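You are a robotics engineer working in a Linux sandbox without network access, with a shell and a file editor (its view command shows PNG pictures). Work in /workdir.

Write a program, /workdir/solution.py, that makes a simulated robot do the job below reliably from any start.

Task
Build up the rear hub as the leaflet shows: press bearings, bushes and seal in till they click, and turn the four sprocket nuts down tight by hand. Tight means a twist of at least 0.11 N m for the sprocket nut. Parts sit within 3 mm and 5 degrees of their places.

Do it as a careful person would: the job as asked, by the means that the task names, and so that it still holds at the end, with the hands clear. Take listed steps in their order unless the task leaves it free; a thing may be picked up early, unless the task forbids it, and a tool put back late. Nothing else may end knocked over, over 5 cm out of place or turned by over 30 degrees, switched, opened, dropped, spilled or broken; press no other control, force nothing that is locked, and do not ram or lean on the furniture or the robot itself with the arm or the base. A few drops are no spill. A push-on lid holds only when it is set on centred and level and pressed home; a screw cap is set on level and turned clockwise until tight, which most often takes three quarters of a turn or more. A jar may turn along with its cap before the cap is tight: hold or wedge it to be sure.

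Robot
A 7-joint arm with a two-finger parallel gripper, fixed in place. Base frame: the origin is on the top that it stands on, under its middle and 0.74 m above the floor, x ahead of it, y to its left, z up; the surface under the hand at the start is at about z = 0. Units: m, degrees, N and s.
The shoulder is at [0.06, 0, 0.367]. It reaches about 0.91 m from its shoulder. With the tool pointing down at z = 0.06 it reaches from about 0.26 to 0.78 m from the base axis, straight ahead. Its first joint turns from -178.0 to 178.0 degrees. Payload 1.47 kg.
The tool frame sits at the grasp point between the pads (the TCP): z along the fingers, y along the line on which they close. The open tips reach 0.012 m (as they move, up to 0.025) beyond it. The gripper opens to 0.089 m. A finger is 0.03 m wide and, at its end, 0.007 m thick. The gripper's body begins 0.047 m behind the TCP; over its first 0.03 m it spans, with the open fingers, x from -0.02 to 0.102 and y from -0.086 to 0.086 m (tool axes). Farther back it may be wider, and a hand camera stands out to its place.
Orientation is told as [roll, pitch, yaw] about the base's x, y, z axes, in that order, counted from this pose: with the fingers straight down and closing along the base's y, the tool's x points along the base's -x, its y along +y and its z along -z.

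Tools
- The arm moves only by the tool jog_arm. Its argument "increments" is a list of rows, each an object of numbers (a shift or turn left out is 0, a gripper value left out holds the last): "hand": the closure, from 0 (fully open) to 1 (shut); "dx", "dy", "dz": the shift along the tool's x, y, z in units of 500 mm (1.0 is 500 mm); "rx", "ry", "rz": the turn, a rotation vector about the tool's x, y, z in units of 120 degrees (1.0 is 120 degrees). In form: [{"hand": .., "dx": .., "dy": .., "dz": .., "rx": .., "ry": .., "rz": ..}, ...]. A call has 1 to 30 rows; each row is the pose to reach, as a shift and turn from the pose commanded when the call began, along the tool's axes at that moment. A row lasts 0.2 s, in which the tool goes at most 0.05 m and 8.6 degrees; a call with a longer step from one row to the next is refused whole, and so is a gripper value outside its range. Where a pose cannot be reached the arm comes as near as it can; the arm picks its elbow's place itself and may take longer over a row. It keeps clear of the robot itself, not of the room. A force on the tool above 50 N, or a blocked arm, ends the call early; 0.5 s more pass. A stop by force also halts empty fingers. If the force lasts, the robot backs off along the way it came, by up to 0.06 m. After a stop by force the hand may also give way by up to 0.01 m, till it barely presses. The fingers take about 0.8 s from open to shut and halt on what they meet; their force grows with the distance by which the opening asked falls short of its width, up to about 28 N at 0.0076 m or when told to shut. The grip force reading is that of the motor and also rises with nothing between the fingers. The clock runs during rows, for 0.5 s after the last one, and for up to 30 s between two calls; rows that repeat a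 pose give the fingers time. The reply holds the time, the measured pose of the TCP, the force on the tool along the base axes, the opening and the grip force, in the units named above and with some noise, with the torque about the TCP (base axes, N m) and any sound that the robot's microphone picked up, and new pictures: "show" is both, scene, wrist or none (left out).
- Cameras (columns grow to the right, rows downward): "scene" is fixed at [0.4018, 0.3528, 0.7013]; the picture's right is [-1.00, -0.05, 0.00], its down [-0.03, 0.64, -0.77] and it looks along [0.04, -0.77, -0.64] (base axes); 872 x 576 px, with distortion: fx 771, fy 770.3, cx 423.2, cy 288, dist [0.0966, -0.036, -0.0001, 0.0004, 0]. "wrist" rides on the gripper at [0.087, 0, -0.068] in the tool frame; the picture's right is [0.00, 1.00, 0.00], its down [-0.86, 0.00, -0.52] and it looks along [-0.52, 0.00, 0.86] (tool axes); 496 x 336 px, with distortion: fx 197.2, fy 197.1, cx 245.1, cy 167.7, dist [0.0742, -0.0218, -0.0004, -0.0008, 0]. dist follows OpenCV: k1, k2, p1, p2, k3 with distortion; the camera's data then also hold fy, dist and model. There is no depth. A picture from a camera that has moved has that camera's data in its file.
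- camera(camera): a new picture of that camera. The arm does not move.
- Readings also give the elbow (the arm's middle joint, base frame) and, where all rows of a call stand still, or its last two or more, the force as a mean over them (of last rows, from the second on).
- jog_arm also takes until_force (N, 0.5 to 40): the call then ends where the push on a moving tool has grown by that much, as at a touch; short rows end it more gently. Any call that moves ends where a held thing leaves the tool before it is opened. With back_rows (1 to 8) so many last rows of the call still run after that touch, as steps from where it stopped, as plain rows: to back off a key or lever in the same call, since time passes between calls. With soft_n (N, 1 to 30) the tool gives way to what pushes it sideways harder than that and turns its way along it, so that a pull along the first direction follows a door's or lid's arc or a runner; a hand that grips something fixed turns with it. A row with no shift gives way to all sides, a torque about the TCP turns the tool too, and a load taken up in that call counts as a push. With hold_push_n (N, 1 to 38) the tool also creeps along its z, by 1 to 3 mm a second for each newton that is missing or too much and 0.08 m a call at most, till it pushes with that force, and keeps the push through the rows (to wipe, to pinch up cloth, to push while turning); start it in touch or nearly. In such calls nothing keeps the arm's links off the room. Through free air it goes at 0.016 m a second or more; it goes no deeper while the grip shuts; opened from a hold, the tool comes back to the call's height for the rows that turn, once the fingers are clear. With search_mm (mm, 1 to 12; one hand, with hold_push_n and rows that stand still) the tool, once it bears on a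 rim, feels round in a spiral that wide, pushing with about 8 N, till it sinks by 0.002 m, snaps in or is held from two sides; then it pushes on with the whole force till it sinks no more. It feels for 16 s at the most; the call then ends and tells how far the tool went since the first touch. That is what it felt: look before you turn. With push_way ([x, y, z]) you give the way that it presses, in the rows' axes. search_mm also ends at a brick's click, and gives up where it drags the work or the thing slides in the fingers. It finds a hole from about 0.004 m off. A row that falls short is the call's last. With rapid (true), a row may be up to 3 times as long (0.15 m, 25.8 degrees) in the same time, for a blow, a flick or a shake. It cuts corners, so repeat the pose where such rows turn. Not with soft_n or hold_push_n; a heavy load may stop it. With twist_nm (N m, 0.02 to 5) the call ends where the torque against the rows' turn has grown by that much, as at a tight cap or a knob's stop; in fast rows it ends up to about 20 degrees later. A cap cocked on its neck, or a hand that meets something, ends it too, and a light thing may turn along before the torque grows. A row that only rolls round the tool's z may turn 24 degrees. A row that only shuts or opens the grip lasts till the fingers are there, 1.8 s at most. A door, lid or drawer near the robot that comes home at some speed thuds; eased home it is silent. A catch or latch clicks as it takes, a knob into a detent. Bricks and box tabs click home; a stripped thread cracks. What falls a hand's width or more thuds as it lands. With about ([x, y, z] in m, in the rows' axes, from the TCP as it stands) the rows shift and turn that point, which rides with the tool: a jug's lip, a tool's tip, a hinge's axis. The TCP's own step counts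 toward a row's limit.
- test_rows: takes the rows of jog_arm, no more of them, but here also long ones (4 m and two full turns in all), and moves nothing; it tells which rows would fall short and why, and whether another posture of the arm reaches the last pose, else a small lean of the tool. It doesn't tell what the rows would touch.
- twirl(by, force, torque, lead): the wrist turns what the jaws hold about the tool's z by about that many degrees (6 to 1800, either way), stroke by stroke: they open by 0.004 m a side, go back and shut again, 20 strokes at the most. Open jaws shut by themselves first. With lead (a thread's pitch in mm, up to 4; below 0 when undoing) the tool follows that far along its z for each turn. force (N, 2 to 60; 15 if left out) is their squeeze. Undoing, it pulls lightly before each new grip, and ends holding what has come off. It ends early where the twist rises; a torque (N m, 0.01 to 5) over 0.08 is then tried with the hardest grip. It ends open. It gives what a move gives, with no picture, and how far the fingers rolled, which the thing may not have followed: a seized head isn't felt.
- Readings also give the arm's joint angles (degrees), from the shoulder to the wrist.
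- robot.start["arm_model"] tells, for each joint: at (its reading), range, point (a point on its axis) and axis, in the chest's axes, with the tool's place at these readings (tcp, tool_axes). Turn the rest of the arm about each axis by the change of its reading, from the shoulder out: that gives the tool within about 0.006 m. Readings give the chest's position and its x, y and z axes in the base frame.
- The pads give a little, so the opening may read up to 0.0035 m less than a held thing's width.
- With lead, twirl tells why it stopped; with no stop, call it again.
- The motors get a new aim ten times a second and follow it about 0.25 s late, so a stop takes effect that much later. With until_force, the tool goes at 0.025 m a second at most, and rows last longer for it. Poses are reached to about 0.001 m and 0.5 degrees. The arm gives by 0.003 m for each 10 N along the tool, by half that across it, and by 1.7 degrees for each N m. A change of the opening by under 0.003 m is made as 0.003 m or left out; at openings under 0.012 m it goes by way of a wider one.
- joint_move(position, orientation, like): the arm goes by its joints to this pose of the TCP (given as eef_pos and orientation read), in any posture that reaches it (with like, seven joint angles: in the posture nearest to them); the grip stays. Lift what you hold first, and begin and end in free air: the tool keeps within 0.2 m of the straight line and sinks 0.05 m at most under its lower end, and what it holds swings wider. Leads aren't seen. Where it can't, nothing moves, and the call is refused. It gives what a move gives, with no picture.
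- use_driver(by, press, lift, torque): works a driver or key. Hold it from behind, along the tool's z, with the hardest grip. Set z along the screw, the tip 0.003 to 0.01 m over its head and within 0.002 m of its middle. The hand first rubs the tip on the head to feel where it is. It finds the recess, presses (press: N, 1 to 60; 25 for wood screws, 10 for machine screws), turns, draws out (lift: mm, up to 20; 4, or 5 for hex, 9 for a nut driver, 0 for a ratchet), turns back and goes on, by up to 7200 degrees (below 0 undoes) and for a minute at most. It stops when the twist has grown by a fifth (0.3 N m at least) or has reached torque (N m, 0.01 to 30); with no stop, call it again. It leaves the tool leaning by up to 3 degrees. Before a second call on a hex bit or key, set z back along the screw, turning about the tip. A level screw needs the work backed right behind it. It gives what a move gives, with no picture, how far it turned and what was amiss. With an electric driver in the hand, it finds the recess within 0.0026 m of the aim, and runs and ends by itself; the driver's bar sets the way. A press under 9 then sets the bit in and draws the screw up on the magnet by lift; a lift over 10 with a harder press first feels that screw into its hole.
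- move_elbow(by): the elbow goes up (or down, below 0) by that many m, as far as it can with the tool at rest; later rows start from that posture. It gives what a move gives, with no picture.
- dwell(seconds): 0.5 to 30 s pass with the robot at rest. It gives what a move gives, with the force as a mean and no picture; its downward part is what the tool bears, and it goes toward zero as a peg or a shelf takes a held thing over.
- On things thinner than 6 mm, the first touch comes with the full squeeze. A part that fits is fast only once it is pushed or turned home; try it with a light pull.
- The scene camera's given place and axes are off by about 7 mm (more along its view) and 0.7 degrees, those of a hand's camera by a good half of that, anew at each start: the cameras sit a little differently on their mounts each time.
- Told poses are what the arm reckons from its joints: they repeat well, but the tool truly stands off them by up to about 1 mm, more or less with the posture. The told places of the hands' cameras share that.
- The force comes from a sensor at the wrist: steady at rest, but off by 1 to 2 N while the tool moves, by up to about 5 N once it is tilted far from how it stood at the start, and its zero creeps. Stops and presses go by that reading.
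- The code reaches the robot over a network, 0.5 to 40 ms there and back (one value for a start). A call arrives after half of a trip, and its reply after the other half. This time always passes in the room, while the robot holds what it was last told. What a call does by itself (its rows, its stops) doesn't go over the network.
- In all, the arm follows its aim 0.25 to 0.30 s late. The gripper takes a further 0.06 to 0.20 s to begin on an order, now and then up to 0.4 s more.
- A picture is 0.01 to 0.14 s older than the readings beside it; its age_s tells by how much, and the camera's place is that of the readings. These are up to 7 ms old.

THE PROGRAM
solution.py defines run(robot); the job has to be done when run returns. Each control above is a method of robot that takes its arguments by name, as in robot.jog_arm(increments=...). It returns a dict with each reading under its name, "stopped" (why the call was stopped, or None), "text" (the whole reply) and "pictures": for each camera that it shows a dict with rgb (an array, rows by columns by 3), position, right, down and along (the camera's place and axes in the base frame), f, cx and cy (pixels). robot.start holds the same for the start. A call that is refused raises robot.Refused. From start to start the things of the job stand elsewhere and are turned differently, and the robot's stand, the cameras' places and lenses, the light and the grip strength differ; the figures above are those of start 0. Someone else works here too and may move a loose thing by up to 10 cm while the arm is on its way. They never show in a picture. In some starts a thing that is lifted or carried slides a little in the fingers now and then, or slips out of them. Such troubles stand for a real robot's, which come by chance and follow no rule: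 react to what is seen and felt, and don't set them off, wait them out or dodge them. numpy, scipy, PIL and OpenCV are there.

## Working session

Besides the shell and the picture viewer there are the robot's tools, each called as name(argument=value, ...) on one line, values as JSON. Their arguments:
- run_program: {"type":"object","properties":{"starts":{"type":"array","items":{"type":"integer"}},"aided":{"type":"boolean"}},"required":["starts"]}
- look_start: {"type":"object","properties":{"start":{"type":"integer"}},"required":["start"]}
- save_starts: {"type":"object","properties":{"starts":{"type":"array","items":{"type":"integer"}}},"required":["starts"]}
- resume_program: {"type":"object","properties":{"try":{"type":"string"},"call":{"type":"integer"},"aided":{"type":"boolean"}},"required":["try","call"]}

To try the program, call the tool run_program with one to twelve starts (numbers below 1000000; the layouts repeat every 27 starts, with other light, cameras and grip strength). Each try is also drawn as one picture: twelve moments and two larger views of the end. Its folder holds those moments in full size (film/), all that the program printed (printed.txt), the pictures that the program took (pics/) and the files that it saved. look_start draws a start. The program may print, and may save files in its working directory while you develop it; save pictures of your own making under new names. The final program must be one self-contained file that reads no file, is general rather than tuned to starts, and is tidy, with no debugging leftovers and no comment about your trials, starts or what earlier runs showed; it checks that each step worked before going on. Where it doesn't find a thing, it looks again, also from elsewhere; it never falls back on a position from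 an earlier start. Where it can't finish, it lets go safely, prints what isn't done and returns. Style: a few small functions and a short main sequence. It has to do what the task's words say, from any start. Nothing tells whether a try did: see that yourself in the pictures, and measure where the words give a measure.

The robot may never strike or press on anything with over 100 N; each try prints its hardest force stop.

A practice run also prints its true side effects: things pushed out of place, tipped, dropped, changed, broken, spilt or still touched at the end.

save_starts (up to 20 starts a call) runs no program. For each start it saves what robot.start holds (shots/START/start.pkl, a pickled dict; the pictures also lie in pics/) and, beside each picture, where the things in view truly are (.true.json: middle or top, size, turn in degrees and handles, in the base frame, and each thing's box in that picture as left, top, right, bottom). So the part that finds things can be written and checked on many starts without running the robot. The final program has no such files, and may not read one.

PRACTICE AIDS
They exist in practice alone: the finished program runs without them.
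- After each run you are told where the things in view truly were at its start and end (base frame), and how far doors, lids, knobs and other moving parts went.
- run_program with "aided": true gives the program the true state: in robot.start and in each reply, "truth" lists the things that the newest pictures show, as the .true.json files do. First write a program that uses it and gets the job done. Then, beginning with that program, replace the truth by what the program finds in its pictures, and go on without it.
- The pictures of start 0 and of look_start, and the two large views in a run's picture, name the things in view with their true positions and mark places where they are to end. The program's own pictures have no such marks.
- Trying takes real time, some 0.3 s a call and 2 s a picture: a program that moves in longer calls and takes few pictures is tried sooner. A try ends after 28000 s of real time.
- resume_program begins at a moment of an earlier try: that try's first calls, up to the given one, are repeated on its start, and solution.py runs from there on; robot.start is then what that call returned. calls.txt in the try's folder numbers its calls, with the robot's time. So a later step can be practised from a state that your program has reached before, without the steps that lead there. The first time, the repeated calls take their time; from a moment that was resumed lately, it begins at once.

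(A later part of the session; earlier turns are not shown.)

```bash
cd /workdir; wc -l src/*.py; ls dev runs | head -120
```

```text
   52 src/00_head.py
   23 src/05_debug.py
   96 src/10_geometry.py
  191 src/20_view.py
  299 src/25_parts.py
   31 src/28_hand.py
   89 src/30_bench.py
  187 src/35_arm.py
  127 src/40_plan.py
  140 src/45_eyes.py
  326 src/50_skills.py
   52 src/60_main.py
 1613 total
dev:
base.py
build.sh
cal.pkl
crop.py
data.py
ex1.py
ex2.py
ex3.py
ex4.py
ex5.py
fake.py
fitgeo.py
kin.py
lg.sh
mont.py
o.png
old_collect.py
sol.py
src_ctx3
t_board.py
t_cal.py
t_dry.py
t_lie.py
t_near.py
t_parts.py
t_plan.py
t_slide.py
t_spr.py
t_spr2.py
t_why.py
t_why2.py
topv.py
tr1.py
tr2.py
tr3.py
tr4.py

runs:
002_start1
004_start9
005_start9
006_start9
007_start1
007_start2
007_start3
007_start5
008_start9
009_start9
010_start9
011_start0
011_start10
011_start11
011_start12
011_start13
011_start17
011_start18
011_start20
011_start29
011_start4
011_start6
011_start8
012_start7
012_start9
013_start10
013_start19
013_start7
013_start9
014_start9
015_start10
015_start19
015_start7
016_start0
016_start1
016_start12
016_start4
016_start7
016_start9
017_start17
017_start20
018_start20
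019_start20
020_start10
020_start8
021_start8
022_start20
```

```bash
cd /workdir; cat src/00_head.py src/05_debug.py src/10_geometry.py src/20_view.py
```

```text
"""Builds up the rear hub in the order of the leaflet.

The scene camera finds the parts board; the wrist camera, calibrated on the
hub, finds every part just before it is taken. Parts that lie, lean or stand
out of upright reach are first stood on a free spot of the board. Lengths are
in metres, angles in degrees, places in the base frame.
"""
from collections import namedtuple
from contextlib import suppress
from functools import partial
from itertools import product

import cv2
import numpy as np
from scipy.ndimage import map_coordinates
from scipy.optimize import least_squares, linear_sum_assignment
from scipy.spatial.transform import Rotation

X, Y, Z = np.eye(3)
MM = 0.001

BOARD_HALF = np.array([0.3198, 0.1598])
BOARD_TOP = 0.018

# A small part is a ring: its sizes, its look, the radii of the edges on its face, and the depth of a good grip.
Kind = namedtuple('Kind', 'name radius bore height look edges hold')
TUBE = Kind('spacer tube', 0.011, 0.0087, 0.050, 'black', (0.0087, 0.011), 0.012)
ORANGE = Kind('orange bearing', 0.020, 0.0086, 0.012, 'orange', (0.0086, 0.0112, 0.0173), 0.0085)
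BUSH = Kind('drive bush', 0.0123, 0.0073, 0.020, 'black', (0.0053, 0.0073, 0.0123), 0.010)
BLUE = Kind('blue bearing', 0.0235, 0.010, 0.014, 'blue', (0.010, 0.0127, 0.0203), 0.010)
SEAL = Kind('dust seal', 0.0235, 0.014, 0.008, 'brown', (0.0137, 0.0235), 0.005)
NUT = Kind('sprocket nut', 0.0092, 0.0051, 0.011, 'steel', (0.0051,), 0.0055)
COLLAR = Kind('axle collar', 0.014, 0.0086, 0.024, 'steel', (0.0086, 0.014), 0.010)
KINDS = TUBE, ORANGE, BUSH, BLUE, SEAL, NUT, COLLAR

POCKET_CIRCLE = 0.043
STUD_CIRCLE = 0.052
CARRIER_RISE = 0.061      # from the board to its place on the hub
BORE_TOP, HUB_TOP, BOSS_TOP, STUD_TOP = 0.081, 0.093, 0.120, 0.128
BUSH_TOP, BLUE_TOP, SPROCKET_TOP, COLLAR_TOP = 0.095, 0.112, 0.115, 0.136
FRONT_ROW, BACK_ROW = -0.13, 0.06
GOOD_MATCH = 0.45


class Trouble(Exception):
    """A step that cannot be finished."""


class Lost(Trouble):
    """A thing is not where it was, or has left the fingers: worth another try."""


np.set_printoptions(precision=4, suppress=True, linewidth=200)  # DEBUG
CLOCK = [None]  # DEBUG
def log(*words): print('%6.1f' % (CLOCK[0].reply['time'] if CLOCK[0] else 0), *[round(float(w), 4) if isinstance(w, float) else w for w in words], file=open('log.txt', 'a'))  # DEBUG
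def brief(part): return part and '%s %s tilt %.0f to %.0f score %.2f' % (part.kind.name, part.centre, np.degrees(np.arccos(np.clip(part.axis[2], -1, 1))), bearing(part.axis), part.score)  # DEBUG
def said(reply): return ' | '.join(l.replace('stopped in row', 'stop').replace('the force on the tool changed by as much as was asked', 'force').replace('the tool went since the first touch', 'went').split('; the commanded')[0][:200] for l in reply['text'].split('\n') if not l.startswith(('joints allow', 'stops so far', 'mean force')) and l.split(':')[0] not in ('moment', 'time', 'eef_pos', 'orientation', 'width', 'finger_force', 'joint angles', 'elbow', 'chest position', 'chest axes'))  # DEBUG
import pickle, copy  # DEBUG
QUICK, FIRST, RESUME, TRIAL, SAG = False, 0, None, None, 0.0005  # DEBUG
class Counted:  # DEBUG
    def __init__(s, r): s.r, s.n, s.start, s.Refused = r, 0, r.start, r.Refused  # DEBUG
    def __getattr__(s, name): s.n += 1; return getattr(s.r, name)  # DEBUG
def checkpoint(eyes, index, name): log('==', index, name, 'call', eyes.arm.robot.n); pickle.dump((eyes.mount, eyes.bench.board.pose, [(p.name, p.frame.pose, p.outline, p.bulk) for p in eyes.bench.pieces], [(KINDS.index(p.kind), *p[1:]) for p in eyes.bench.parts]), open('state%d.pkl' % index, 'wb'))  # DEBUG
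def resumed(eyes):  # DEBUG
    if not RESUME: return False  # DEBUG
    b = eyes.bench; eyes.mount, board, pieces, parts = pickle.load(open('/workdir/runs/%s/state%d.pkl' % (RESUME, FIRST), 'rb')); b.lay_out(Frame(*board)); b.pieces = []  # DEBUG
    for name, pose, outline, bulk in pieces: p = getattr(b, name); p.frame, p.outline, p.bulk = Frame(*pose), outline, bulk; b.pieces.append(p)  # DEBUG
    b.parts = [Part(KINDS[p[0]], *p[1:]) for p in parts]; return True  # DEBUG
TRUTH = [[]]  # DEBUG
def true_near(point, name=''):  # DEBUG
    T = [t for t in TRUTH[0] if name in t['name']]  # DEBUG
    if not T or point is None: return ''  # DEBUG
    t = min(T, key=lambda t: np.linalg.norm(np.array(t['centre']) - point)); return '[true %s off %s tilt %s yaw %s]' % (t['name'][-6:], ((point - np.array(t['centre'])) * 1e3).round(1), t['tilt'], t['yaw'])  # DEBUG
SHOTS = [0]  # DEBUG
def keep(pic, arm): SHOTS[0] += 1; pickle.dump(dict(pic, p=arm.pose.p, R=arm.pose.R, width=arm.width, time=arm.reply['time'], truth=TRUTH[0], load=arm.load), open('shots.pkl', 'ab'))  # DEBUG
# ---------------------------------------------------------------- geometry

def unit(v):
    return v / np.linalg.norm(v, axis=-1, keepdims=True)


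def turn(axis, angle):
    return Rotation.from_rotvec(np.multiply(axis, angle), degrees=True).as_matrix()


def heading(angle):
    a = np.radians(angle)
    return np.stack([np.cos(a), np.sin(a), 0 * a], -1)


def bearing(v):
    return np.degrees(np.arctan2(v[1], v[0]))


def wrap(angle, period=360):
    return (angle + period / 2) % period - period / 2


def at_height(p, z):
    return np.array([p[0], p[1], z])


def gap(p, q):
    """Distance on the level."""
    return np.linalg.norm(np.asarray(p)[..., :2] - np.asarray(q)[..., :2], axis=-1)


def grid(*axes):
    return np.stack(np.meshgrid(*axes, indexing='ij'), -1).reshape(-1, len(axes))


def steps(reach, step):
    return np.arange(-round(reach / step), round(reach / step) + 1) * step


class Frame:
    """A place on the table with a turn about the vertical."""

    def __init__(self, x, y, yaw):
        self.pose, self.origin, self.yaw = np.array([x, y, yaw]), np.array([x, y, 0.0]), yaw
        self.axes = turn(Z, yaw)

    def world(self, local):
        return np.asarray(local) @ self.axes.T + self.origin

    def local(self, world):
        return (np.asarray(world) - self.origin) @ self.axes

    def relate(self, pose):
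        return Pose(self.local(pose.p), self.axes.T @ pose.R)

    def carry(self, pose):
        return Pose(self.world(pose.p), self.axes @ pose.R)


def off_board(board, points):
    """Level distance from the board's outline, below 0 over the board."""
    return (np.abs(board.local(points)[..., :2]) - BOARD_HALF).max(-1)


def floor_under(board, points):
    return np.where(off_board(board, points) < 0, BOARD_TOP, 0.0)


# An outline is an array of points on edges, with a second array a little further along them.

def circles(*specs):
    """Level circles, each given as (radius, z) or, four times round, as (radius, z, pitch radius)."""
    rings = []
    for radius, z, *pitch in specs:
        angles = np.linspace(0, 360, int(12 + 900 * radius), endpoint=False)
        ring = radius * heading(np.stack([angles, angles + 1])) + z * Z
        rings += [ring + pitch[0] * heading(45 + 90 * i) for i in range(4)] if pitch else [ring]
    return np.concatenate(rings, 1)


def board_outline():
    corners = np.c_[BOARD_HALF * [[1, 1], [-1, 1], [-1, -1], [1, -1]], [BOARD_TOP] * 4]
    share = np.linspace(0.02, 0.98, 40)[:, None] + np.array([0, 0.002])[:, None, None]
    return np.concatenate([a + share * (b - a) for a, b in zip(corners, np.roll(corners, -1, 0))], 1)


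BOARD_OUTLINE = board_outline()
HUB_OUTLINE = circles((0.0261, 0.093), (0.0212, 0.093), (0.0629, 0.0912), (0.0598, 0.0912),
                      (0.0168, 0.093, POCKET_CIRCLE), (0.0135, 0.093, POCKET_CIRCLE))
CARRIER_OUTLINE = circles((0.064, 0.047), (0.029, 0.057), (0.0239, 0.057), (0.004, 0.067, STUD_CIRCLE))
SPROCKET_OUTLINE = circles((0.0297, 0.038), (0.0053, 0.038, STUD_CIRCLE))
MOUNTED_OUTLINE = CARRIER_OUTLINE + CARRIER_RISE * Z
WHEEL_OUTLINE = circles((0.0295, 0.115), (0.0239, 0.119), (0.004, STUD_TOP, STUD_CIRCLE), (0.0053, 0.115, STUD_CIRCLE))


# ---------------------------------------------------------------- pictures

def sample(image, pixels, order=1):
    """The picture's values at pixels given as column + i * row; 0 outside it."""
    return map_coordinates(image, [pixels.imag, pixels.real], order=order, prefilter=False)


class View:
    """A picture and the camera that took it."""

    def __init__(self, picture, mount=np.zeros(6)):
        self.rgb = np.asarray(picture['rgb'], np.float32)
        self.lens = np.array([[picture['f'], 0, picture['cx']],
                              [0, picture.get('fy', picture['f']), picture['cy']], [0, 0, 1]])
        self.dist = np.array(picture.get('dist', np.zeros(5)), float)
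        axes = np.c_[picture['right'], picture['down'], picture['along']]
        self.told = np.array(picture['position']), Rotation.from_matrix(axes).as_matrix()
        self.remount(mount)
        self.tone = np.sqrt(self.rgb + 4)
        smooth = cv2.GaussianBlur(self.tone, (0, 0), 0.6)
        slope = np.gradient(smooth, axis=1) + 1j * np.gradient(smooth, axis=0)
        self.edges = (slope ** 2).sum(2) / ((np.abs(slope) ** 2).sum(2) + 0.35 ** 2)
        self.shown = np.ones(self.edges.shape)

    def blank(self, mask):
        """Leaves out the pixels that the hand covers."""
        self.edges[mask] = self.shown[mask] = 0

    def remount(self, mount):
        """Corrects the told place by a shift (mm) and a turn in the camera's axes."""
        place, axes = self.told
        self.place, self.axes = place + axes @ mount[:3] * MM, axes @ turn(mount[3:], 1)

    def project(self, points):
        p = (points - self.place) @ self.axes
        ray = (p[..., 0] + 1j * p[..., 1]) / np.maximum(p[..., 2], 0.01)
        square = np.minimum(ray.real ** 2 + ray.imag ** 2, 3)
        ray = ray * (1 + square * (self.dist[0] + square * self.dist[1]))
        (fx, _, cx), (_, fy, cy) = self.lens[:2]
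        return cx + fx * ray.real + 1j * (cy + fy * ray.imag)

    def colours(self, points):
        pixels = self.project(points)
        return np.stack([sample(self.rgb[..., c], pixels) for c in range(3)], -1)

    def edge_match(self, pixels, along):
        """How well the picture's edges run through these pixels in these directions, -1 to 1."""
        return -(sample(self.edges, pixels) * np.conj(along) / (along + 1e-9)).real

    def nearest_edges(self, outline, reach):
        """The strongest edge within reach (pixels) of each point: its pixel, the normal, and if found."""
        pixels, ahead = self.project(outline)
        normal = 1j * (ahead - pixels) / np.abs(ahead - pixels + 1e-9)
        offsets = steps(reach + 0.75, 0.25)
        across = pixels[:, None] + normal[:, None] * offsets
        profile = np.stack([sample(self.tone[..., c], across, 3) for c in range(3)], -1)
        contrast = np.linalg.norm(profile[:, 4:] - profile[:, :-4], axis=2)
        peak = contrast.argmax(1)
        inner = np.clip(peak, 1, contrast.shape[1] - 2)
        a, b, c = (contrast[np.arange(len(peak)), inner + i] for i in (-1, 0, 1))
        shift = offsets[inner + 2] + 0.125 * (a - c) / (a - 2 * b + c - 1e-9)
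        clear = sample(self.shown, across).min(1) > 0.99
        return pixels + shift * normal, normal, (peak == inner) & (b > 0.25) & clear


def outline_match(views, outline, poses):
    """The mean edge match of an outline for each pose (x, y, yaw)."""
    scores = np.zeros(len(poses))
    for yaw in np.unique(poses[:, 2]):
        chosen = np.flatnonzero(poses[:, 2] == yaw)
        for batch in np.array_split(chosen, len(chosen) // 1000 + 1):
            points = (outline @ turn(Z, yaw).T)[:, None] + (poses[batch] * [1, 1, 0])[:, None]
            for view in views:
                pixels, ahead = view.project(points)
                scores[batch] += view.edge_match(pixels, ahead - pixels).mean(1) / len(views)
    return scores


def edge_errors(views, outline, frames, reach):
    """Finds the edges near each view's own frame; gives their misfit as a function of a common pose."""
    seen = [view.nearest_edges(frame.world(outline), reach) for view, frame in zip(views, frames)]

    def errors(pose):
        points = Frame(*pose).world(outline[0])
        return np.concatenate([((view.project(points) - edge) * np.conj(normal)).real[found]
                               for view, (edge, normal, found) in zip(views, seen)])
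    return errors


def best_fit(errors, first, scale):
    """Robust least squares, held lightly to the first guess."""
    x = np.zeros(len(first))
    for loss in ('soft_l1', 'cauchy'):
        x = least_squares(lambda x: np.r_[errors(first + x * scale), 0.02 * x], x,
                          loss=loss, f_scale=0.4, ftol=1e-5).x
    return first + x * scale


def snap(views, outline, frame):
    for reach in (2.5, 1.5, 1.2):
        frame = Frame(*best_fit(edge_errors(views, outline, [frame] * len(views), reach), frame.pose, [MM, MM, 1]))
    return frame


def find_outline(views, outline, centre, reach, yaws=steps(45, 5)[1:]):
    """Searches round a centre for a thing with fourfold symmetry; gives the match and its frame."""
    spots = grid(steps(reach, 0.002), steps(reach, 0.002), [0]) + at_height(centre, 0)
    round_middle = np.abs(gap(outline[0], Z) - gap(outline[1], Z)) < 1e-9
    spots = spots[np.argsort(-outline_match(views, outline[:, round_middle][:, ::2], spots))[:40]]
    poses = np.concatenate([spots + [0, 0, yaw] for yaw in yaws])
    frame = snap(views, outline, Frame(*poses[outline_match(views, outline, poses).argmax()]))
    seen = np.mean([sample(view.shown, view.project(frame.world(outline[0]))) for view in views])
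    return outline_match(views, outline, frame.pose[None])[0] / max(seen, 0.5), frame


def find_hub_roughly(view, centre):
    """Finds the hub before the camera is calibrated; gives the match, its frame and a first mount."""
    trials = []
    for shift in steps(15, 5):
        mount = np.r_[Z * shift, 0, 0, 0]
        view.remount(mount)
        trials.append((*find_outline([view], HUB_OUTLINE, centre, 0.11), mount))
    return max(trials, key=lambda trial: trial[0])


def fit_board(views, board):
    """Refines the board's frame by its edges in the wrist camera's views."""
    for reach_x, reach_y, step in ((0, 0.04, 0.002), (0.08, 0.002, 0.002), (0.004, 0.004, 0.001)):
        spots = board.world(grid(steps(reach_x, step), steps(reach_y, step), [0]))
        yaws = board.yaw + (steps(3, 0.5) if reach_y > 0.01 else steps(0.25, 0.25))
        poses = np.concatenate([spots + [0, 0, yaw] for yaw in yaws])
        board = Frame(*poses[outline_match(views, BOARD_OUTLINE, poses).argmax()])
    return snap(views, BOARD_OUTLINE, board)


def calibrate(hub_views, board_views, hub, board, mount):
    """Fits the hub's and the board's frames and the wrist camera's mount to all views at once."""
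    views = hub_views + board_views

    def errors(x):
        for view in views:
            view.remount(x[6:])
        return np.concatenate([term(pose) for term, pose in zip(terms, (x[:3], x[3:6]))])

    for view in views:
        view.remount(mount)
    hubs = [find_outline([view], HUB_OUTLINE, hub.origin, 0.016, hub.yaw + steps(3, 3))[1] for view in hub_views]
    for stage, reach in enumerate((2, 1.5, 4, 3, 2, 1.2)):
        terms = [edge_errors(hub_views, HUB_OUTLINE, hubs, min(reach, 2))]
        if stage >= 2:
            board = fit_board(views, board) if stage == 2 else board
            terms.append(edge_errors(views, BOARD_OUTLINE, [board] * len(views), reach))
        x = best_fit(errors, np.r_[hub.pose, board.pose, mount], [MM, MM, 1] * 2 + [1] * 6)
        errors(x)
        hub, board, mount = Frame(*x[:3]), Frame(*x[3:6]), x[6:]
        hubs = [hub] * len(hub_views)
    return hub, board, mount


def tint(rgb):
    """Redness and blueness, which do not change with the amount of light."""
    return np.log((rgb[..., ::2] + 4) / (rgb[..., 1:2] + 4))


def find_board(view):
    """The board in the scene picture, with x toward the carrier and y toward the leaflet."""
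    tints = tint(view.rgb).reshape(-1, 2)
    table = np.median(tints[tints[:, 0] < np.percentile(tints[:, 0], 5) + 0.08], 0)

    def wood_and_table(points):
        red, blue = np.moveaxis(tint(view.colours(points)) - table, -1, 0)
        return (red > 0.2) & (np.abs(red - blue - 0.41) < 0.12), np.hypot(red, blue) < 0.12

    cell, axis = 0.005, steps(1.1, 0.005)
    spots = grid(axis, axis, [BOARD_TOP]).reshape(len(axis), len(axis), 3)
    masks = np.float32(wood_and_table(spots))
    size = tuple(int(n) for n in 2 * BOARD_HALF[::-1] // cell // 2 * 2 + 1)
    fits = []
    for yaw in range(0, 180, 2):
        spin = cv2.getRotationMatrix2D((len(axis) // 2,) * 2, -yaw, 1)
        wood, green = (cv2.warpAffine(mask, spin, mask.shape) for mask in masks)
        score = cv2.blur(wood - green, size) * (cv2.blur(green, (size[0] + 12, size[1] + 12))
                                                - cv2.blur(green, size)).clip(0)
        best = np.unravel_index(score.argmax(), score.shape)
        fits.append((score.max(), *(turn(Z, yaw) @ spots[best])[:2], yaw))
    score, x, y, yaw = max(fits)
    back_row = grid(steps(0.28, 0.01), steps(0.04, 0.01) + 0.06, [0.05])
    either_way = Frame(x, y, yaw), Frame(x, y, yaw + 180)
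    return min(either_way, key=lambda b: wood_and_table(b.world(back_row))[0].mean()) if score > 0.04 else None
```

```bash
cd /workdir; cat src/25_parts.py src/28_hand.py src/30_bench.py
```

```text
# ---------------------------------------------------------------- finding the small parts

Part = namedtuple('Part', 'kind centre axis score')    # the axis points to the part's top

# Tints of the coloured parts, taken relative to the board's wood.
WOOD_TINT = np.array([0.11, -0.22])
TINTS = {'grey': (-0.1, 0.19), 'orange': (0.49, -0.24), 'blue': (-0.58, 0.71), 'brown': (0.55, 0.02)}
TABLE_TINT = np.array([-0.31, 0.07])


def stands(part):
    return abs(part.axis[2]) > 0.999


def with_top(part, way):
    """The part, taking the end that points more this way as its top."""
    return part._replace(axis=part.axis * np.copysign(1, part.axis @ way))


def tumbled_top(board, part):
    """Where a part's top points, by how far it has tumbled on after falling off the board."""
    spot = board.local(part.centre)
    beyond = spot - np.clip(spot, [*-BOARD_HALF, -1], [*BOARD_HALF, 1])
    lengths = beyond / (part.kind.radius + part.kind.height / 2)
    return Z * np.sign(1.3 + lengths[1]) + board.axes @ unit(beyond + 1e-9) * np.sign(1.8 - np.linalg.norm(lengths))


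def is_alike(part, other):
    return np.linalg.norm(part.centre - other.centre) < 0.004 and abs(part.axis @ other.axis) > 0.98


def ramp(value, low, high):
    return np.clip((value - low) / (high - low), 0, 1)


def blur(image, sigma):
    return cv2.GaussianBlur(np.float32(image), (0, 0), sigma)


def grown(mask, pixels):
    return cv2.dilate(np.uint8(mask), np.ones((2 * pixels + 1,) * 2, np.uint8)) > 0


def hull_mask(view, points):
    """The pixels that the convex hull of these points covers."""
    mask = np.zeros(view.rgb.shape[:2], np.uint8)
    points = points[(points - view.place) @ view.axes[:, 2] > 0.02]
    if len(points) > 2:
        pixels = view.project(points)
        cv2.fillConvexPoly(mask, cv2.convexHull(np.int32(np.c_[pixels.real, pixels.imag].round())), 1)
    return mask > 0


def covered(view, shapes, margin=2):
    return grown(np.any([hull_mask(view, points) for points in shapes], 0), margin)


def ground_points(view, z):
    """Where each pixel's ray meets the level z."""
    rows, columns = view.rgb.shape[:2]
    pixels = grid(np.arange(rows), np.arange(columns))[:, None, ::-1].astype(np.float32)
    rays = np.c_[cv2.undistortPoints(pixels, view.lens, view.dist)[:, 0], np.ones(len(pixels))] @ view.axes.T
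    return (view.place + rays * (view.place[2] - z) / np.maximum(-rays[:, 2:], 0.05)).reshape(rows, columns, 3)


def on_bench(board, spots, sure):
    """Which spots lie within the hull of those that surely show the board or the table."""
    cells = np.int32(board.local(spots)[..., :2] / MM + 600).clip(0, 1199)
    plan = np.zeros((1200, 1200), np.uint8)
    if sure.any():
        cv2.fillConvexPoly(plan, cv2.convexHull(cells[sure]), 1)
    return plan[cells[..., 1], cells[..., 0]] > 0


def usual_light(light, mask):
    """The brightness of the masked surface round each pixel."""
    overall = np.median(light[mask]) if mask.any() else 130
    return (cv2.blur(light * mask, (61, 61)) + 0.02 * overall) / (cv2.blur(np.float32(mask), (61, 61)) + 0.02)


def look_maps(view, board, hidden):
    """For each look of part, how much each pixel speaks for it (1) or against it (-1)."""
    low = ground_points(view, 0)
    top = off_board(board, ground_points(view, BOARD_TOP)) < 0
    wooden = top | (off_board(board, low) < 0)
    rgb = blur(view.rgb, 0.6)
    tints, light = tint(rgb), rgb.mean(2)
    tints -= np.median(tints[top & ~hidden], 0) if (top & ~hidden).sum() > 500 else WOOD_TINT
    green = (np.linalg.norm(tints - TABLE_TINT, axis=2) < 0.08) & ~hidden & (off_board(board, low) < 0.2)
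    bench = ~grown(~on_bench(board, low, ~grown(~green, 1) | wooden), 1)

    near_wood = blur(wooden, 2)
    greenness = np.clip(tints @ TABLE_TINT / (TABLE_TINT @ TABLE_TINT),
                        ramp(near_wood, 0.4, 0), ramp(near_wood, 1, 0.6))
    oddness = np.linalg.norm(tints - greenness[..., None] * TABLE_TINT, axis=2)
    plain = (oddness < 0.05) & bench & ~hidden
    to_wood = light / usual_light(light, plain & top)
    to_ground = np.where(wooden, to_wood, light / usual_light(light, plain & ~wooden))
    odd = ramp(oddness, 0.04, 0.12)
    away = {look: np.linalg.norm(tints - tone, axis=2) for look, tone in TINTS.items()}
    nearest = np.min(list(away.values()), 0)
    like = {look: ramp(d, 0.4, 0.25) * ramp(d - nearest, 0.08, 0) for look, d in away.items()}
    grey = odd * like.pop('grey')
    shaded = np.where(top, 0.42, 0.25) * ramp(to_ground, 0.85, 0.6)
    maps = {look: np.maximum(share, 0.5 * grey) for look, share in like.items()}
    maps['steel'] = np.maximum(grey, shaded) * (0.75 + 0.25 * ramp(to_wood, 0.3, 0.45))
    maps['black'] = np.maximum(np.maximum(grey, shaded), top * ramp(to_wood, 0.55, 0.35)) * ramp(to_wood, 0.8, 0.5)
    maps = {look: np.float32((2 * share - 1) * bench) for look, share in maps.items()}
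    maps['black'] += ~bench * (0.3 - 1.3 * ramp(to_wood, 0.45, 0.75))
    return maps


def rims(kind, centres, axes, eye):
    """As seen from the eye: the outline of a ring at each of these poses, and its near face's two edges."""
    to_eye = eye - centres
    height = (to_eye * axes).sum(1, keepdims=True)
    side = to_eye - height * axes + 1e-9
    up, front = np.where(height < 0, -axes, axes), unit(side)
    half = np.arccos(np.minimum(kind.radius / np.linalg.norm(side, axis=1, keepdims=True), 1))
    face_shows = np.abs(height) > kind.height / 2

    def arc(start, end, count, radius, level):
        angles = (start + (end - start) * np.linspace(0, 1, count))[..., None]
        return ((centres + level * kind.height * up)[:, None]
                + radius * (np.cos(angles) * front[:, None] + np.sin(angles) * np.cross(up, front)[:, None]))

    far = arc(-half, half, 11, kind.radius, -0.5)
    near = arc(half, np.where(face_shows, 2 * np.pi - half, -half), 15, kind.radius, 0.5)
    share = np.linspace(0.2, 1, 5)[:, None]
    outline = np.concatenate([far, far[:, -1:] + share[:-1] * (near[:, :1] - far[:, -1:]),
                              near, near[:, -1:] + share * (far[:, :1] - near[:, -1:])], 1)
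    return outline, arc(-half, half, 9, kind.radius, 0.5), arc(0 * half, 2 * np.pi, 15, kind.bore, 0.5), face_shows[:, 0]


def clipped_by_board(board, points, eye):
    """Moves the points that the board hides to its edge; also tells which those are."""
    through = board.local(eye + (points - eye) * (eye[2] - BOARD_TOP) / (eye[2] - points[..., 2:]))
    beyond = np.abs(through[..., :2]) - BOARD_HALF
    hidden = (points[..., 2] < BOARD_TOP - MM) & (beyond.max(-1) < 0)
    through[..., :2] -= np.sign(through[..., :2]) * beyond * (beyond == beyond.max(-1, keepdims=True))
    return np.where(hidden[..., None], board.world(through), points), hidden


class Evidence:
    """What one wrist picture tells of small parts."""

    def __init__(self, view, board, hidden):
        self.view, self.board = view, board
        self.maps, self.known = look_maps(view, board, hidden), np.ones(hidden.shape, np.float32)
        self.forget(hidden)

    def forget(self, mask):
        """Takes pixels that something else explains out of the account."""
        self.known[mask] = 0
        self.maps = {look: image * self.known for look, image in self.maps.items()}
        self.sums = {look: image.cumsum(1) - image / 2 for look, image in self.maps.items()}

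    def within(self, look, loops):
        """The sum of a look's map within each closed loop of pixels, by Green's theorem."""
        last = self.known.shape[1] - 1
        middle, rise = (loops[:, 1:] + loops[:, :-1]) / 2, np.diff(loops.imag)
        rim, axis = (sample(self.sums[look], np.clip(column, 0, last) + 1j * middle.imag)
                     for column in (middle.real, middle.real.mean(1, keepdims=True)))
        return ((rim - axis) * rise).sum(1) * np.sign((middle.real * rise).sum(1))

    def along(self, lines, weight=1):
        """The length of each line of pixels that runs on edges."""
        middle, step = (lines[:, 1:] + lines[:, :-1]) / 2, np.diff(lines)
        return (self.view.edge_match(middle, step) * np.abs(step) * sample(self.known, middle) * weight).sum(1)

    def support(self, kind, centres, axes):
        """How much of the picture (square mm) a part at each of these poses explains."""
        view = self.view
        outline, face, bore, face_shows = rims(kind, centres, axes, view.place)
        outline, hidden = clipped_by_board(self.board, outline, view.place)
        outline, face, bore = view.project(outline), view.project(face), view.project(bore)
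        pixel = np.maximum((centres - view.place) @ view.axes[:, 2], 0.05) / view.lens[0, 0] / MM
        area = self.within(kind.look, outline) - face_shows * np.minimum(self.within(kind.look, bore), 0)
        length = self.along(outline, ~hidden[:, 1:]) + face_shows * (self.along(face) + 1.5 * self.along(bore))
        return area * pixel ** 2 + 2 * length * pixel

    def outline(self, part):
        return rims(part.kind, part.centre[None], part.axis[None], self.view.place)[0][0]

    def surroundings(self, part):
        """How much the pixels just outside a part look like it, -1 to 1."""
        outline = self.outline(part)
        return sample(self.maps[part.kind.look], self.view.project(outline + 0.005 * unit(outline - part.centre))).mean()

    def sight(self, centres):
        """How well this picture shows these spots, 0 to 1."""
        pixels = self.view.project(centres[:, None] + 0.012 * heading(np.arange(0, 360, 45)))
        return sample(self.known, pixels).mean(1) * ramp(np.linalg.norm(centres - self.view.place, axis=1), 0.45, 0.15)


def resting(kind, poses):
    """Centres and axes of a part at rest; a pose is x, y, the floor's z, and the bearing and tilt of its axis."""
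    tilt = np.radians(poses[:, 4:])
    axes = np.sin(tilt) * heading(poses[:, 3]) + np.cos(tilt) * Z
    return poses[:, :3] + Z * (kind.radius * np.abs(np.sin(tilt)) + kind.height / 2 * np.abs(np.cos(tilt))), axes


def pose_scores(evidence, weights, kind, poses):
    """The pictures' support for each pose, less what speaks against the part resting so."""
    board = evidence[0].board
    centres, axes = resting(kind, poses)
    support = sum(w * e.support(kind, centres, axes) for e, w in zip(evidence, weights))
    level = heading(poses[:, 3] + 90)
    ring = heading(np.arange(0, 360, 15)) * kind.radius
    ring = ring[:, :1] * level[:, None] + ring[:, 1:2] * np.cross(axes, level)[:, None]
    body = np.concatenate([(centres + share * kind.height * axes)[:, None] + ring for share in (-0.5, 0, 0.5)], 1)
    clear = np.maximum(off_board(board, body), body[..., 2] - BOARD_TOP).min(1) / MM
    overhang = (poses[:, 2] > 0) * off_board(board, centres) / MM
    leaning = poses[:, 4] % 90 != 0
    wrong = np.maximum([-clear - 1, overhang - 1, leaning * (clear - 2)], 0)
    return support - 15 * (wrong ** 2).sum(0) - 40 * leaning


def climb(score, pose, stride):
    """Pattern search for the best pose near this one."""
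    moves = grid(*[[0, -1, 1] if s else [0] for s in stride]) * stride
    for _ in range(30):
        scores = score(pose + moves)
        pose = pose + moves[scores.argmax()]
        if scores.argmax() == 0:
            moves = moves / 2
            if moves[:, 0].max() < 0.2 * MM:
                break
    return scores.max(), pose


def postures(board, spot):
    """The ways a part may rest near a spot: floor, bearings, tilt, and the search's strides in these two."""
    edge = off_board(board, spot)
    floors = [z for z, there in ((0, edge > -0.025), (BOARD_TOP, edge < 0.025)) if there]
    ways = [(z, [0], 0, [0, 0]) for z in floors] + [(z, range(0, 180, 20), 90, [10, 0]) for z in floors]
    return ways + [(0, range(0, 360, 45), 37, [14, 8])] * int(abs(edge - 0.01) < 0.035)


def fit_part(evidence, kinds, spot):
    """The kind and pose that best explain what the pictures show round a spot; None if nothing does."""
    sights = np.array([e.sight(spot[None])[0] for e in evidence])
    best = [i for i in np.argsort(-sights)[:4] if sights[i] > 0.15 * sights.max()]
    if not best:
        return None
    evidence, weights = [evidence[i] for i in best], sights[best] / sights[best].sum()
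    ray = spot - evidence[0].view.place
    seeds = []
    for kind, (floor, bearings, tilt, stride) in product(kinds, postures(evidence[0].board, spot)):
        height = resting(kind, np.array([[0, 0, floor, 0, tilt]]))[0][0, 2]
        x, y, _ = spot + ray * (height - spot[2]) / ray[2]
        shifts = steps(0.8, 0.27) * max(kind.radius, kind.height / 2)
        poses = grid(x + shifts, y + shifts, [floor], bearings, [tilt])
        score = partial(pose_scores, evidence, weights, kind)
        scores = score(poses)
        seeds.append((scores.max(), kind, score, poses[scores.argmax()], [2 * MM, 2 * MM, 0, *stride]))
    fits = [(*climb(*seed[2:]), seed[1]) for seed in sorted(seeds, key=lambda seed: -seed[0])[:5]]
    score, pose, kind = max(fits, key=lambda fit: fit[0])
    centres, axes = resting(kind, pose[None])
    part = Part(kind, centres[0], axes[0], score / (4 * kind.radius ** 2 / MM ** 2))
    alone = sum(w * e.surroundings(part) for e, w in zip(evidence, weights)) < 0.1
    return part if alone and part.score > 0.24 else None


def centred(part, view):
    """A standing part with its centre set by the edges on its top face."""
    top = part.centre[2] + part.kind.height / 2
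    spots = grid(steps(0.002, 0.0002), steps(0.002, 0.0002), [0]) + at_height(part.centre, 0)
    match = outline_match([view], circles(*[(radius, top) for radius in part.kind.edges]), spots)
    return part._replace(centre=at_height(spots[match.argmax()], part.centre[2])) if match.max() > 0.4 else part


def likely_spots(evidence, look, spots):
    """The spots where the pictures agree on a blob of this look, the clearest first."""
    sights = np.array([e.sight(spots) for e in evidence])
    blobs = np.array([sample(blur(np.maximum(e.maps[look], 0), 3.5), e.view.project(spots)) for e in evidence])
    strength = (blobs * sights).sum(0) / (sights.sum(0) + 0.1)
    peaks = []
    while strength.max() > 0.13 and len(peaks) < 25:
        peaks.append(spots[strength.argmax()])
        strength[gap(spots, peaks[-1]) < 0.016] = 0
    return peaks


def find_parts(evidence, spots):
    """All small parts that the pictures show among these spots."""
    spots = spots + np.outer(floor_under(evidence[0].board, spots) + 0.011, Z)
    parts = []
    for looks in (['blue'], ['orange'], ['brown'], ['black', 'steel']):
        for spot in likely_spots(evidence, looks[-1], spots):
            if all(gap(spot, part.centre) > part.kind.radius + 0.005 for part in parts):
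                part = fit_part(evidence, [kind for kind in KINDS if kind.look in looks], spot)
                if part:
                    parts.append(part)
                    for e in evidence:
                        e.forget(covered(e.view, [e.outline(part)], 1))
    return parts


# ---------------------------------------------------------------- the hand's shape

OPEN = 0.0888
CAMERA = np.array([0.087, 0, -0.068])
SIGHT = np.array([-0.517, 0, 0.856])


def tip_reach(width):
    """How far the fingertips stand out beyond the TCP at this opening."""
    return np.sqrt(0.055 ** 2 - (width / 2 - 0.0089) ** 2) - 0.030


def finger_shape(width):
    """Points on the two fingers and their links, in the tool's frame."""
    points = [(x * half, width / 2 + y * thick, tip_reach(width) - back)
              for back, half, thick in ((0, 0.015, 0.007), (0.008, 0.015, 0.007), (0.016, 0.015, 0.008),
                                        (0.026, 0.015, 0.010), (0.036, 0.016, 0.018), (0.046, 0.017, 0.029),
                                        (0.055, 0.017, 0.042), (0.07, 0.017, 0.042))
              for x in (-1, -0.5, 0, 0.5, 1) for y in (0, 0.5, 1)]
    return np.array([points, np.multiply(points, [1, -1, 1])])


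def block(half_x, half_y, backs, x=0.0):
    return grid(x + np.linspace(-half_x, half_x, 4), np.linspace(-half_y, half_y, 5), -np.array(backs))


BODY_SHAPE = np.concatenate([block(0.02, 0.038, [0.047]), block(0.03, 0.045, [0.077, 0.1]),
                             block(0.038, 0.045, [0.125, 0.15, 0.18, 0.21]), block(0.045, 0.05, [0.24, 0.28, 0.31]),
                             block(0.016, 0.016, [0.057, 0.097], x=0.088)])


# ---------------------------------------------------------------- what stands where

Drum = namedtuple('Drum', 'centre axis radius height')

STAND_LOW, STAND_HIGH = np.array([-0.14, -0.12, 0.06]), np.array([0.14, 0.22, 0.10])
SHOULDER = np.array([0.06, 0, 0])


def drum(centre, radius, low, high):
    return Drum(at_height(centre, (low + high) / 2), Z, radius, high - low)


def drum_of(part):
    return Drum(part.centre, part.axis, part.kind.radius, part.kind.height)


def drum_points(d):
    """Points on a drum's two rims."""
    across = unit(np.cross(d.axis, [0.6, 0.8, 0.1]))
    ring = d.radius * heading(np.arange(0, 360, 12))[:, :2] @ [across, np.cross(d.axis, across)]
    return np.concatenate([d.centre + end * d.height * d.axis + ring for end in (-0.5, 0.5)])


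def outward(point):
    """The bearing of a point from the arm's first joint."""
    return bearing(point - SHOULDER)


PEDESTAL, COLUMN = drum(0 * Z, 0.115, 0, 0.06), drum(SHOULDER, 0.075, 0.1, 0.38)


class Piece:
    """A large thing on the board: its frame, its edges, and its bulk as (radius, top) of stacked drums."""

    def __init__(self, name, board, usual_spot, outline, bulk):
        self.name, self.outline, self.bulk = name, outline, bulk
        self.frame = Frame(*board.world([*usual_spot, 0])[:2], board.yaw)

    @property
    def top(self):
        return at_height(self.frame.origin, self.outline[0, :, 2].max())

    def drums(self):
        return [drum(self.frame.origin, radius, BOARD_TOP, top) for radius, top in self.bulk]


class Bench:
    """The board, the hub and the loose parts, as last seen."""

    def __init__(self, board):
        self.lay_out(board)

    def lay_out(self, board):
        """Takes the large things to be at their usual spots on this board, until they are seen."""
        self.board, self.parts = board, []
        self.hub = Piece('hub', board, [0, 0.07], HUB_OUTLINE, [(0.079, 0.074), (0.064, 0.096)])
        self.carrier = Piece('carrier', board, [0.22, 0.075], CARRIER_OUTLINE, [(0.065, 0.048), (0.057, 0.068)])
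        self.sprocket = Piece('sprocket', board, [-0.215, 0.05], SPROCKET_OUTLINE, [(0.077, 0.039)])
        self.battens = Piece('battens', board, [-0.215, 0.05], None, [(0.082, 0.030)])
        self.pieces = [self.hub, self.carrier, self.sprocket, self.battens]

    def drums(self, but=None):
        return ([d for piece in self.pieces if piece is not but for d in piece.drums()]
                + [drum_of(part) for part in self.parts if part is not but] + [PEDESTAL, COLUMN])

    def forget(self, thing):
        self.parts = [part for part in self.parts if part is not thing]
        self.pieces = [piece for piece in self.pieces if piece is not thing]

    def clearance(self, points, but=None):
        """The distance from each point to the nearest thing, leaving one out."""
        centres, axes, radii, heights = (np.array(column) for column in zip(*self.drums(but)))
        offsets = points[:, None] - centres
        along = np.einsum('pdi,di->pd', offsets, axes)
        across = np.sqrt(np.maximum(np.einsum('pdi,pdi->pd', offsets, offsets) - along ** 2, 0))
        u, v, z = self.board.local(points).T
        return np.min([np.maximum(across - radii, np.abs(along) - heights / 2).min(1), z + MM,
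                       np.maximum(off_board(self.board, points), z + MM - BOARD_TOP),
                       np.maximum(STAND_LOW - points, points - STAND_HIGH).max(1),
                       np.max([0.87 * (0.175 + 0.55 * z - v), z - 0.3, np.abs(u) - 0.27], 0)], 0)

    def free_spots(self):
        """Spots on the board within easy reach, the roomiest first."""
        spots = self.board.world(grid(steps(0.27, 0.015), steps(0.045, 0.015) - 0.06, [BOARD_TOP]))
        room = np.min([gap(spots, d.centre) - d.radius - 0.5 * d.height for d in self.drums()], 0)
        return spots[np.argsort(np.maximum(np.abs(gap(spots, SHOULDER) - 0.48), 0.1) - np.minimum(room, 0.05)
                                + 0.1 * np.abs(self.board.local(spots)[:, 1] + 0.07))]
```

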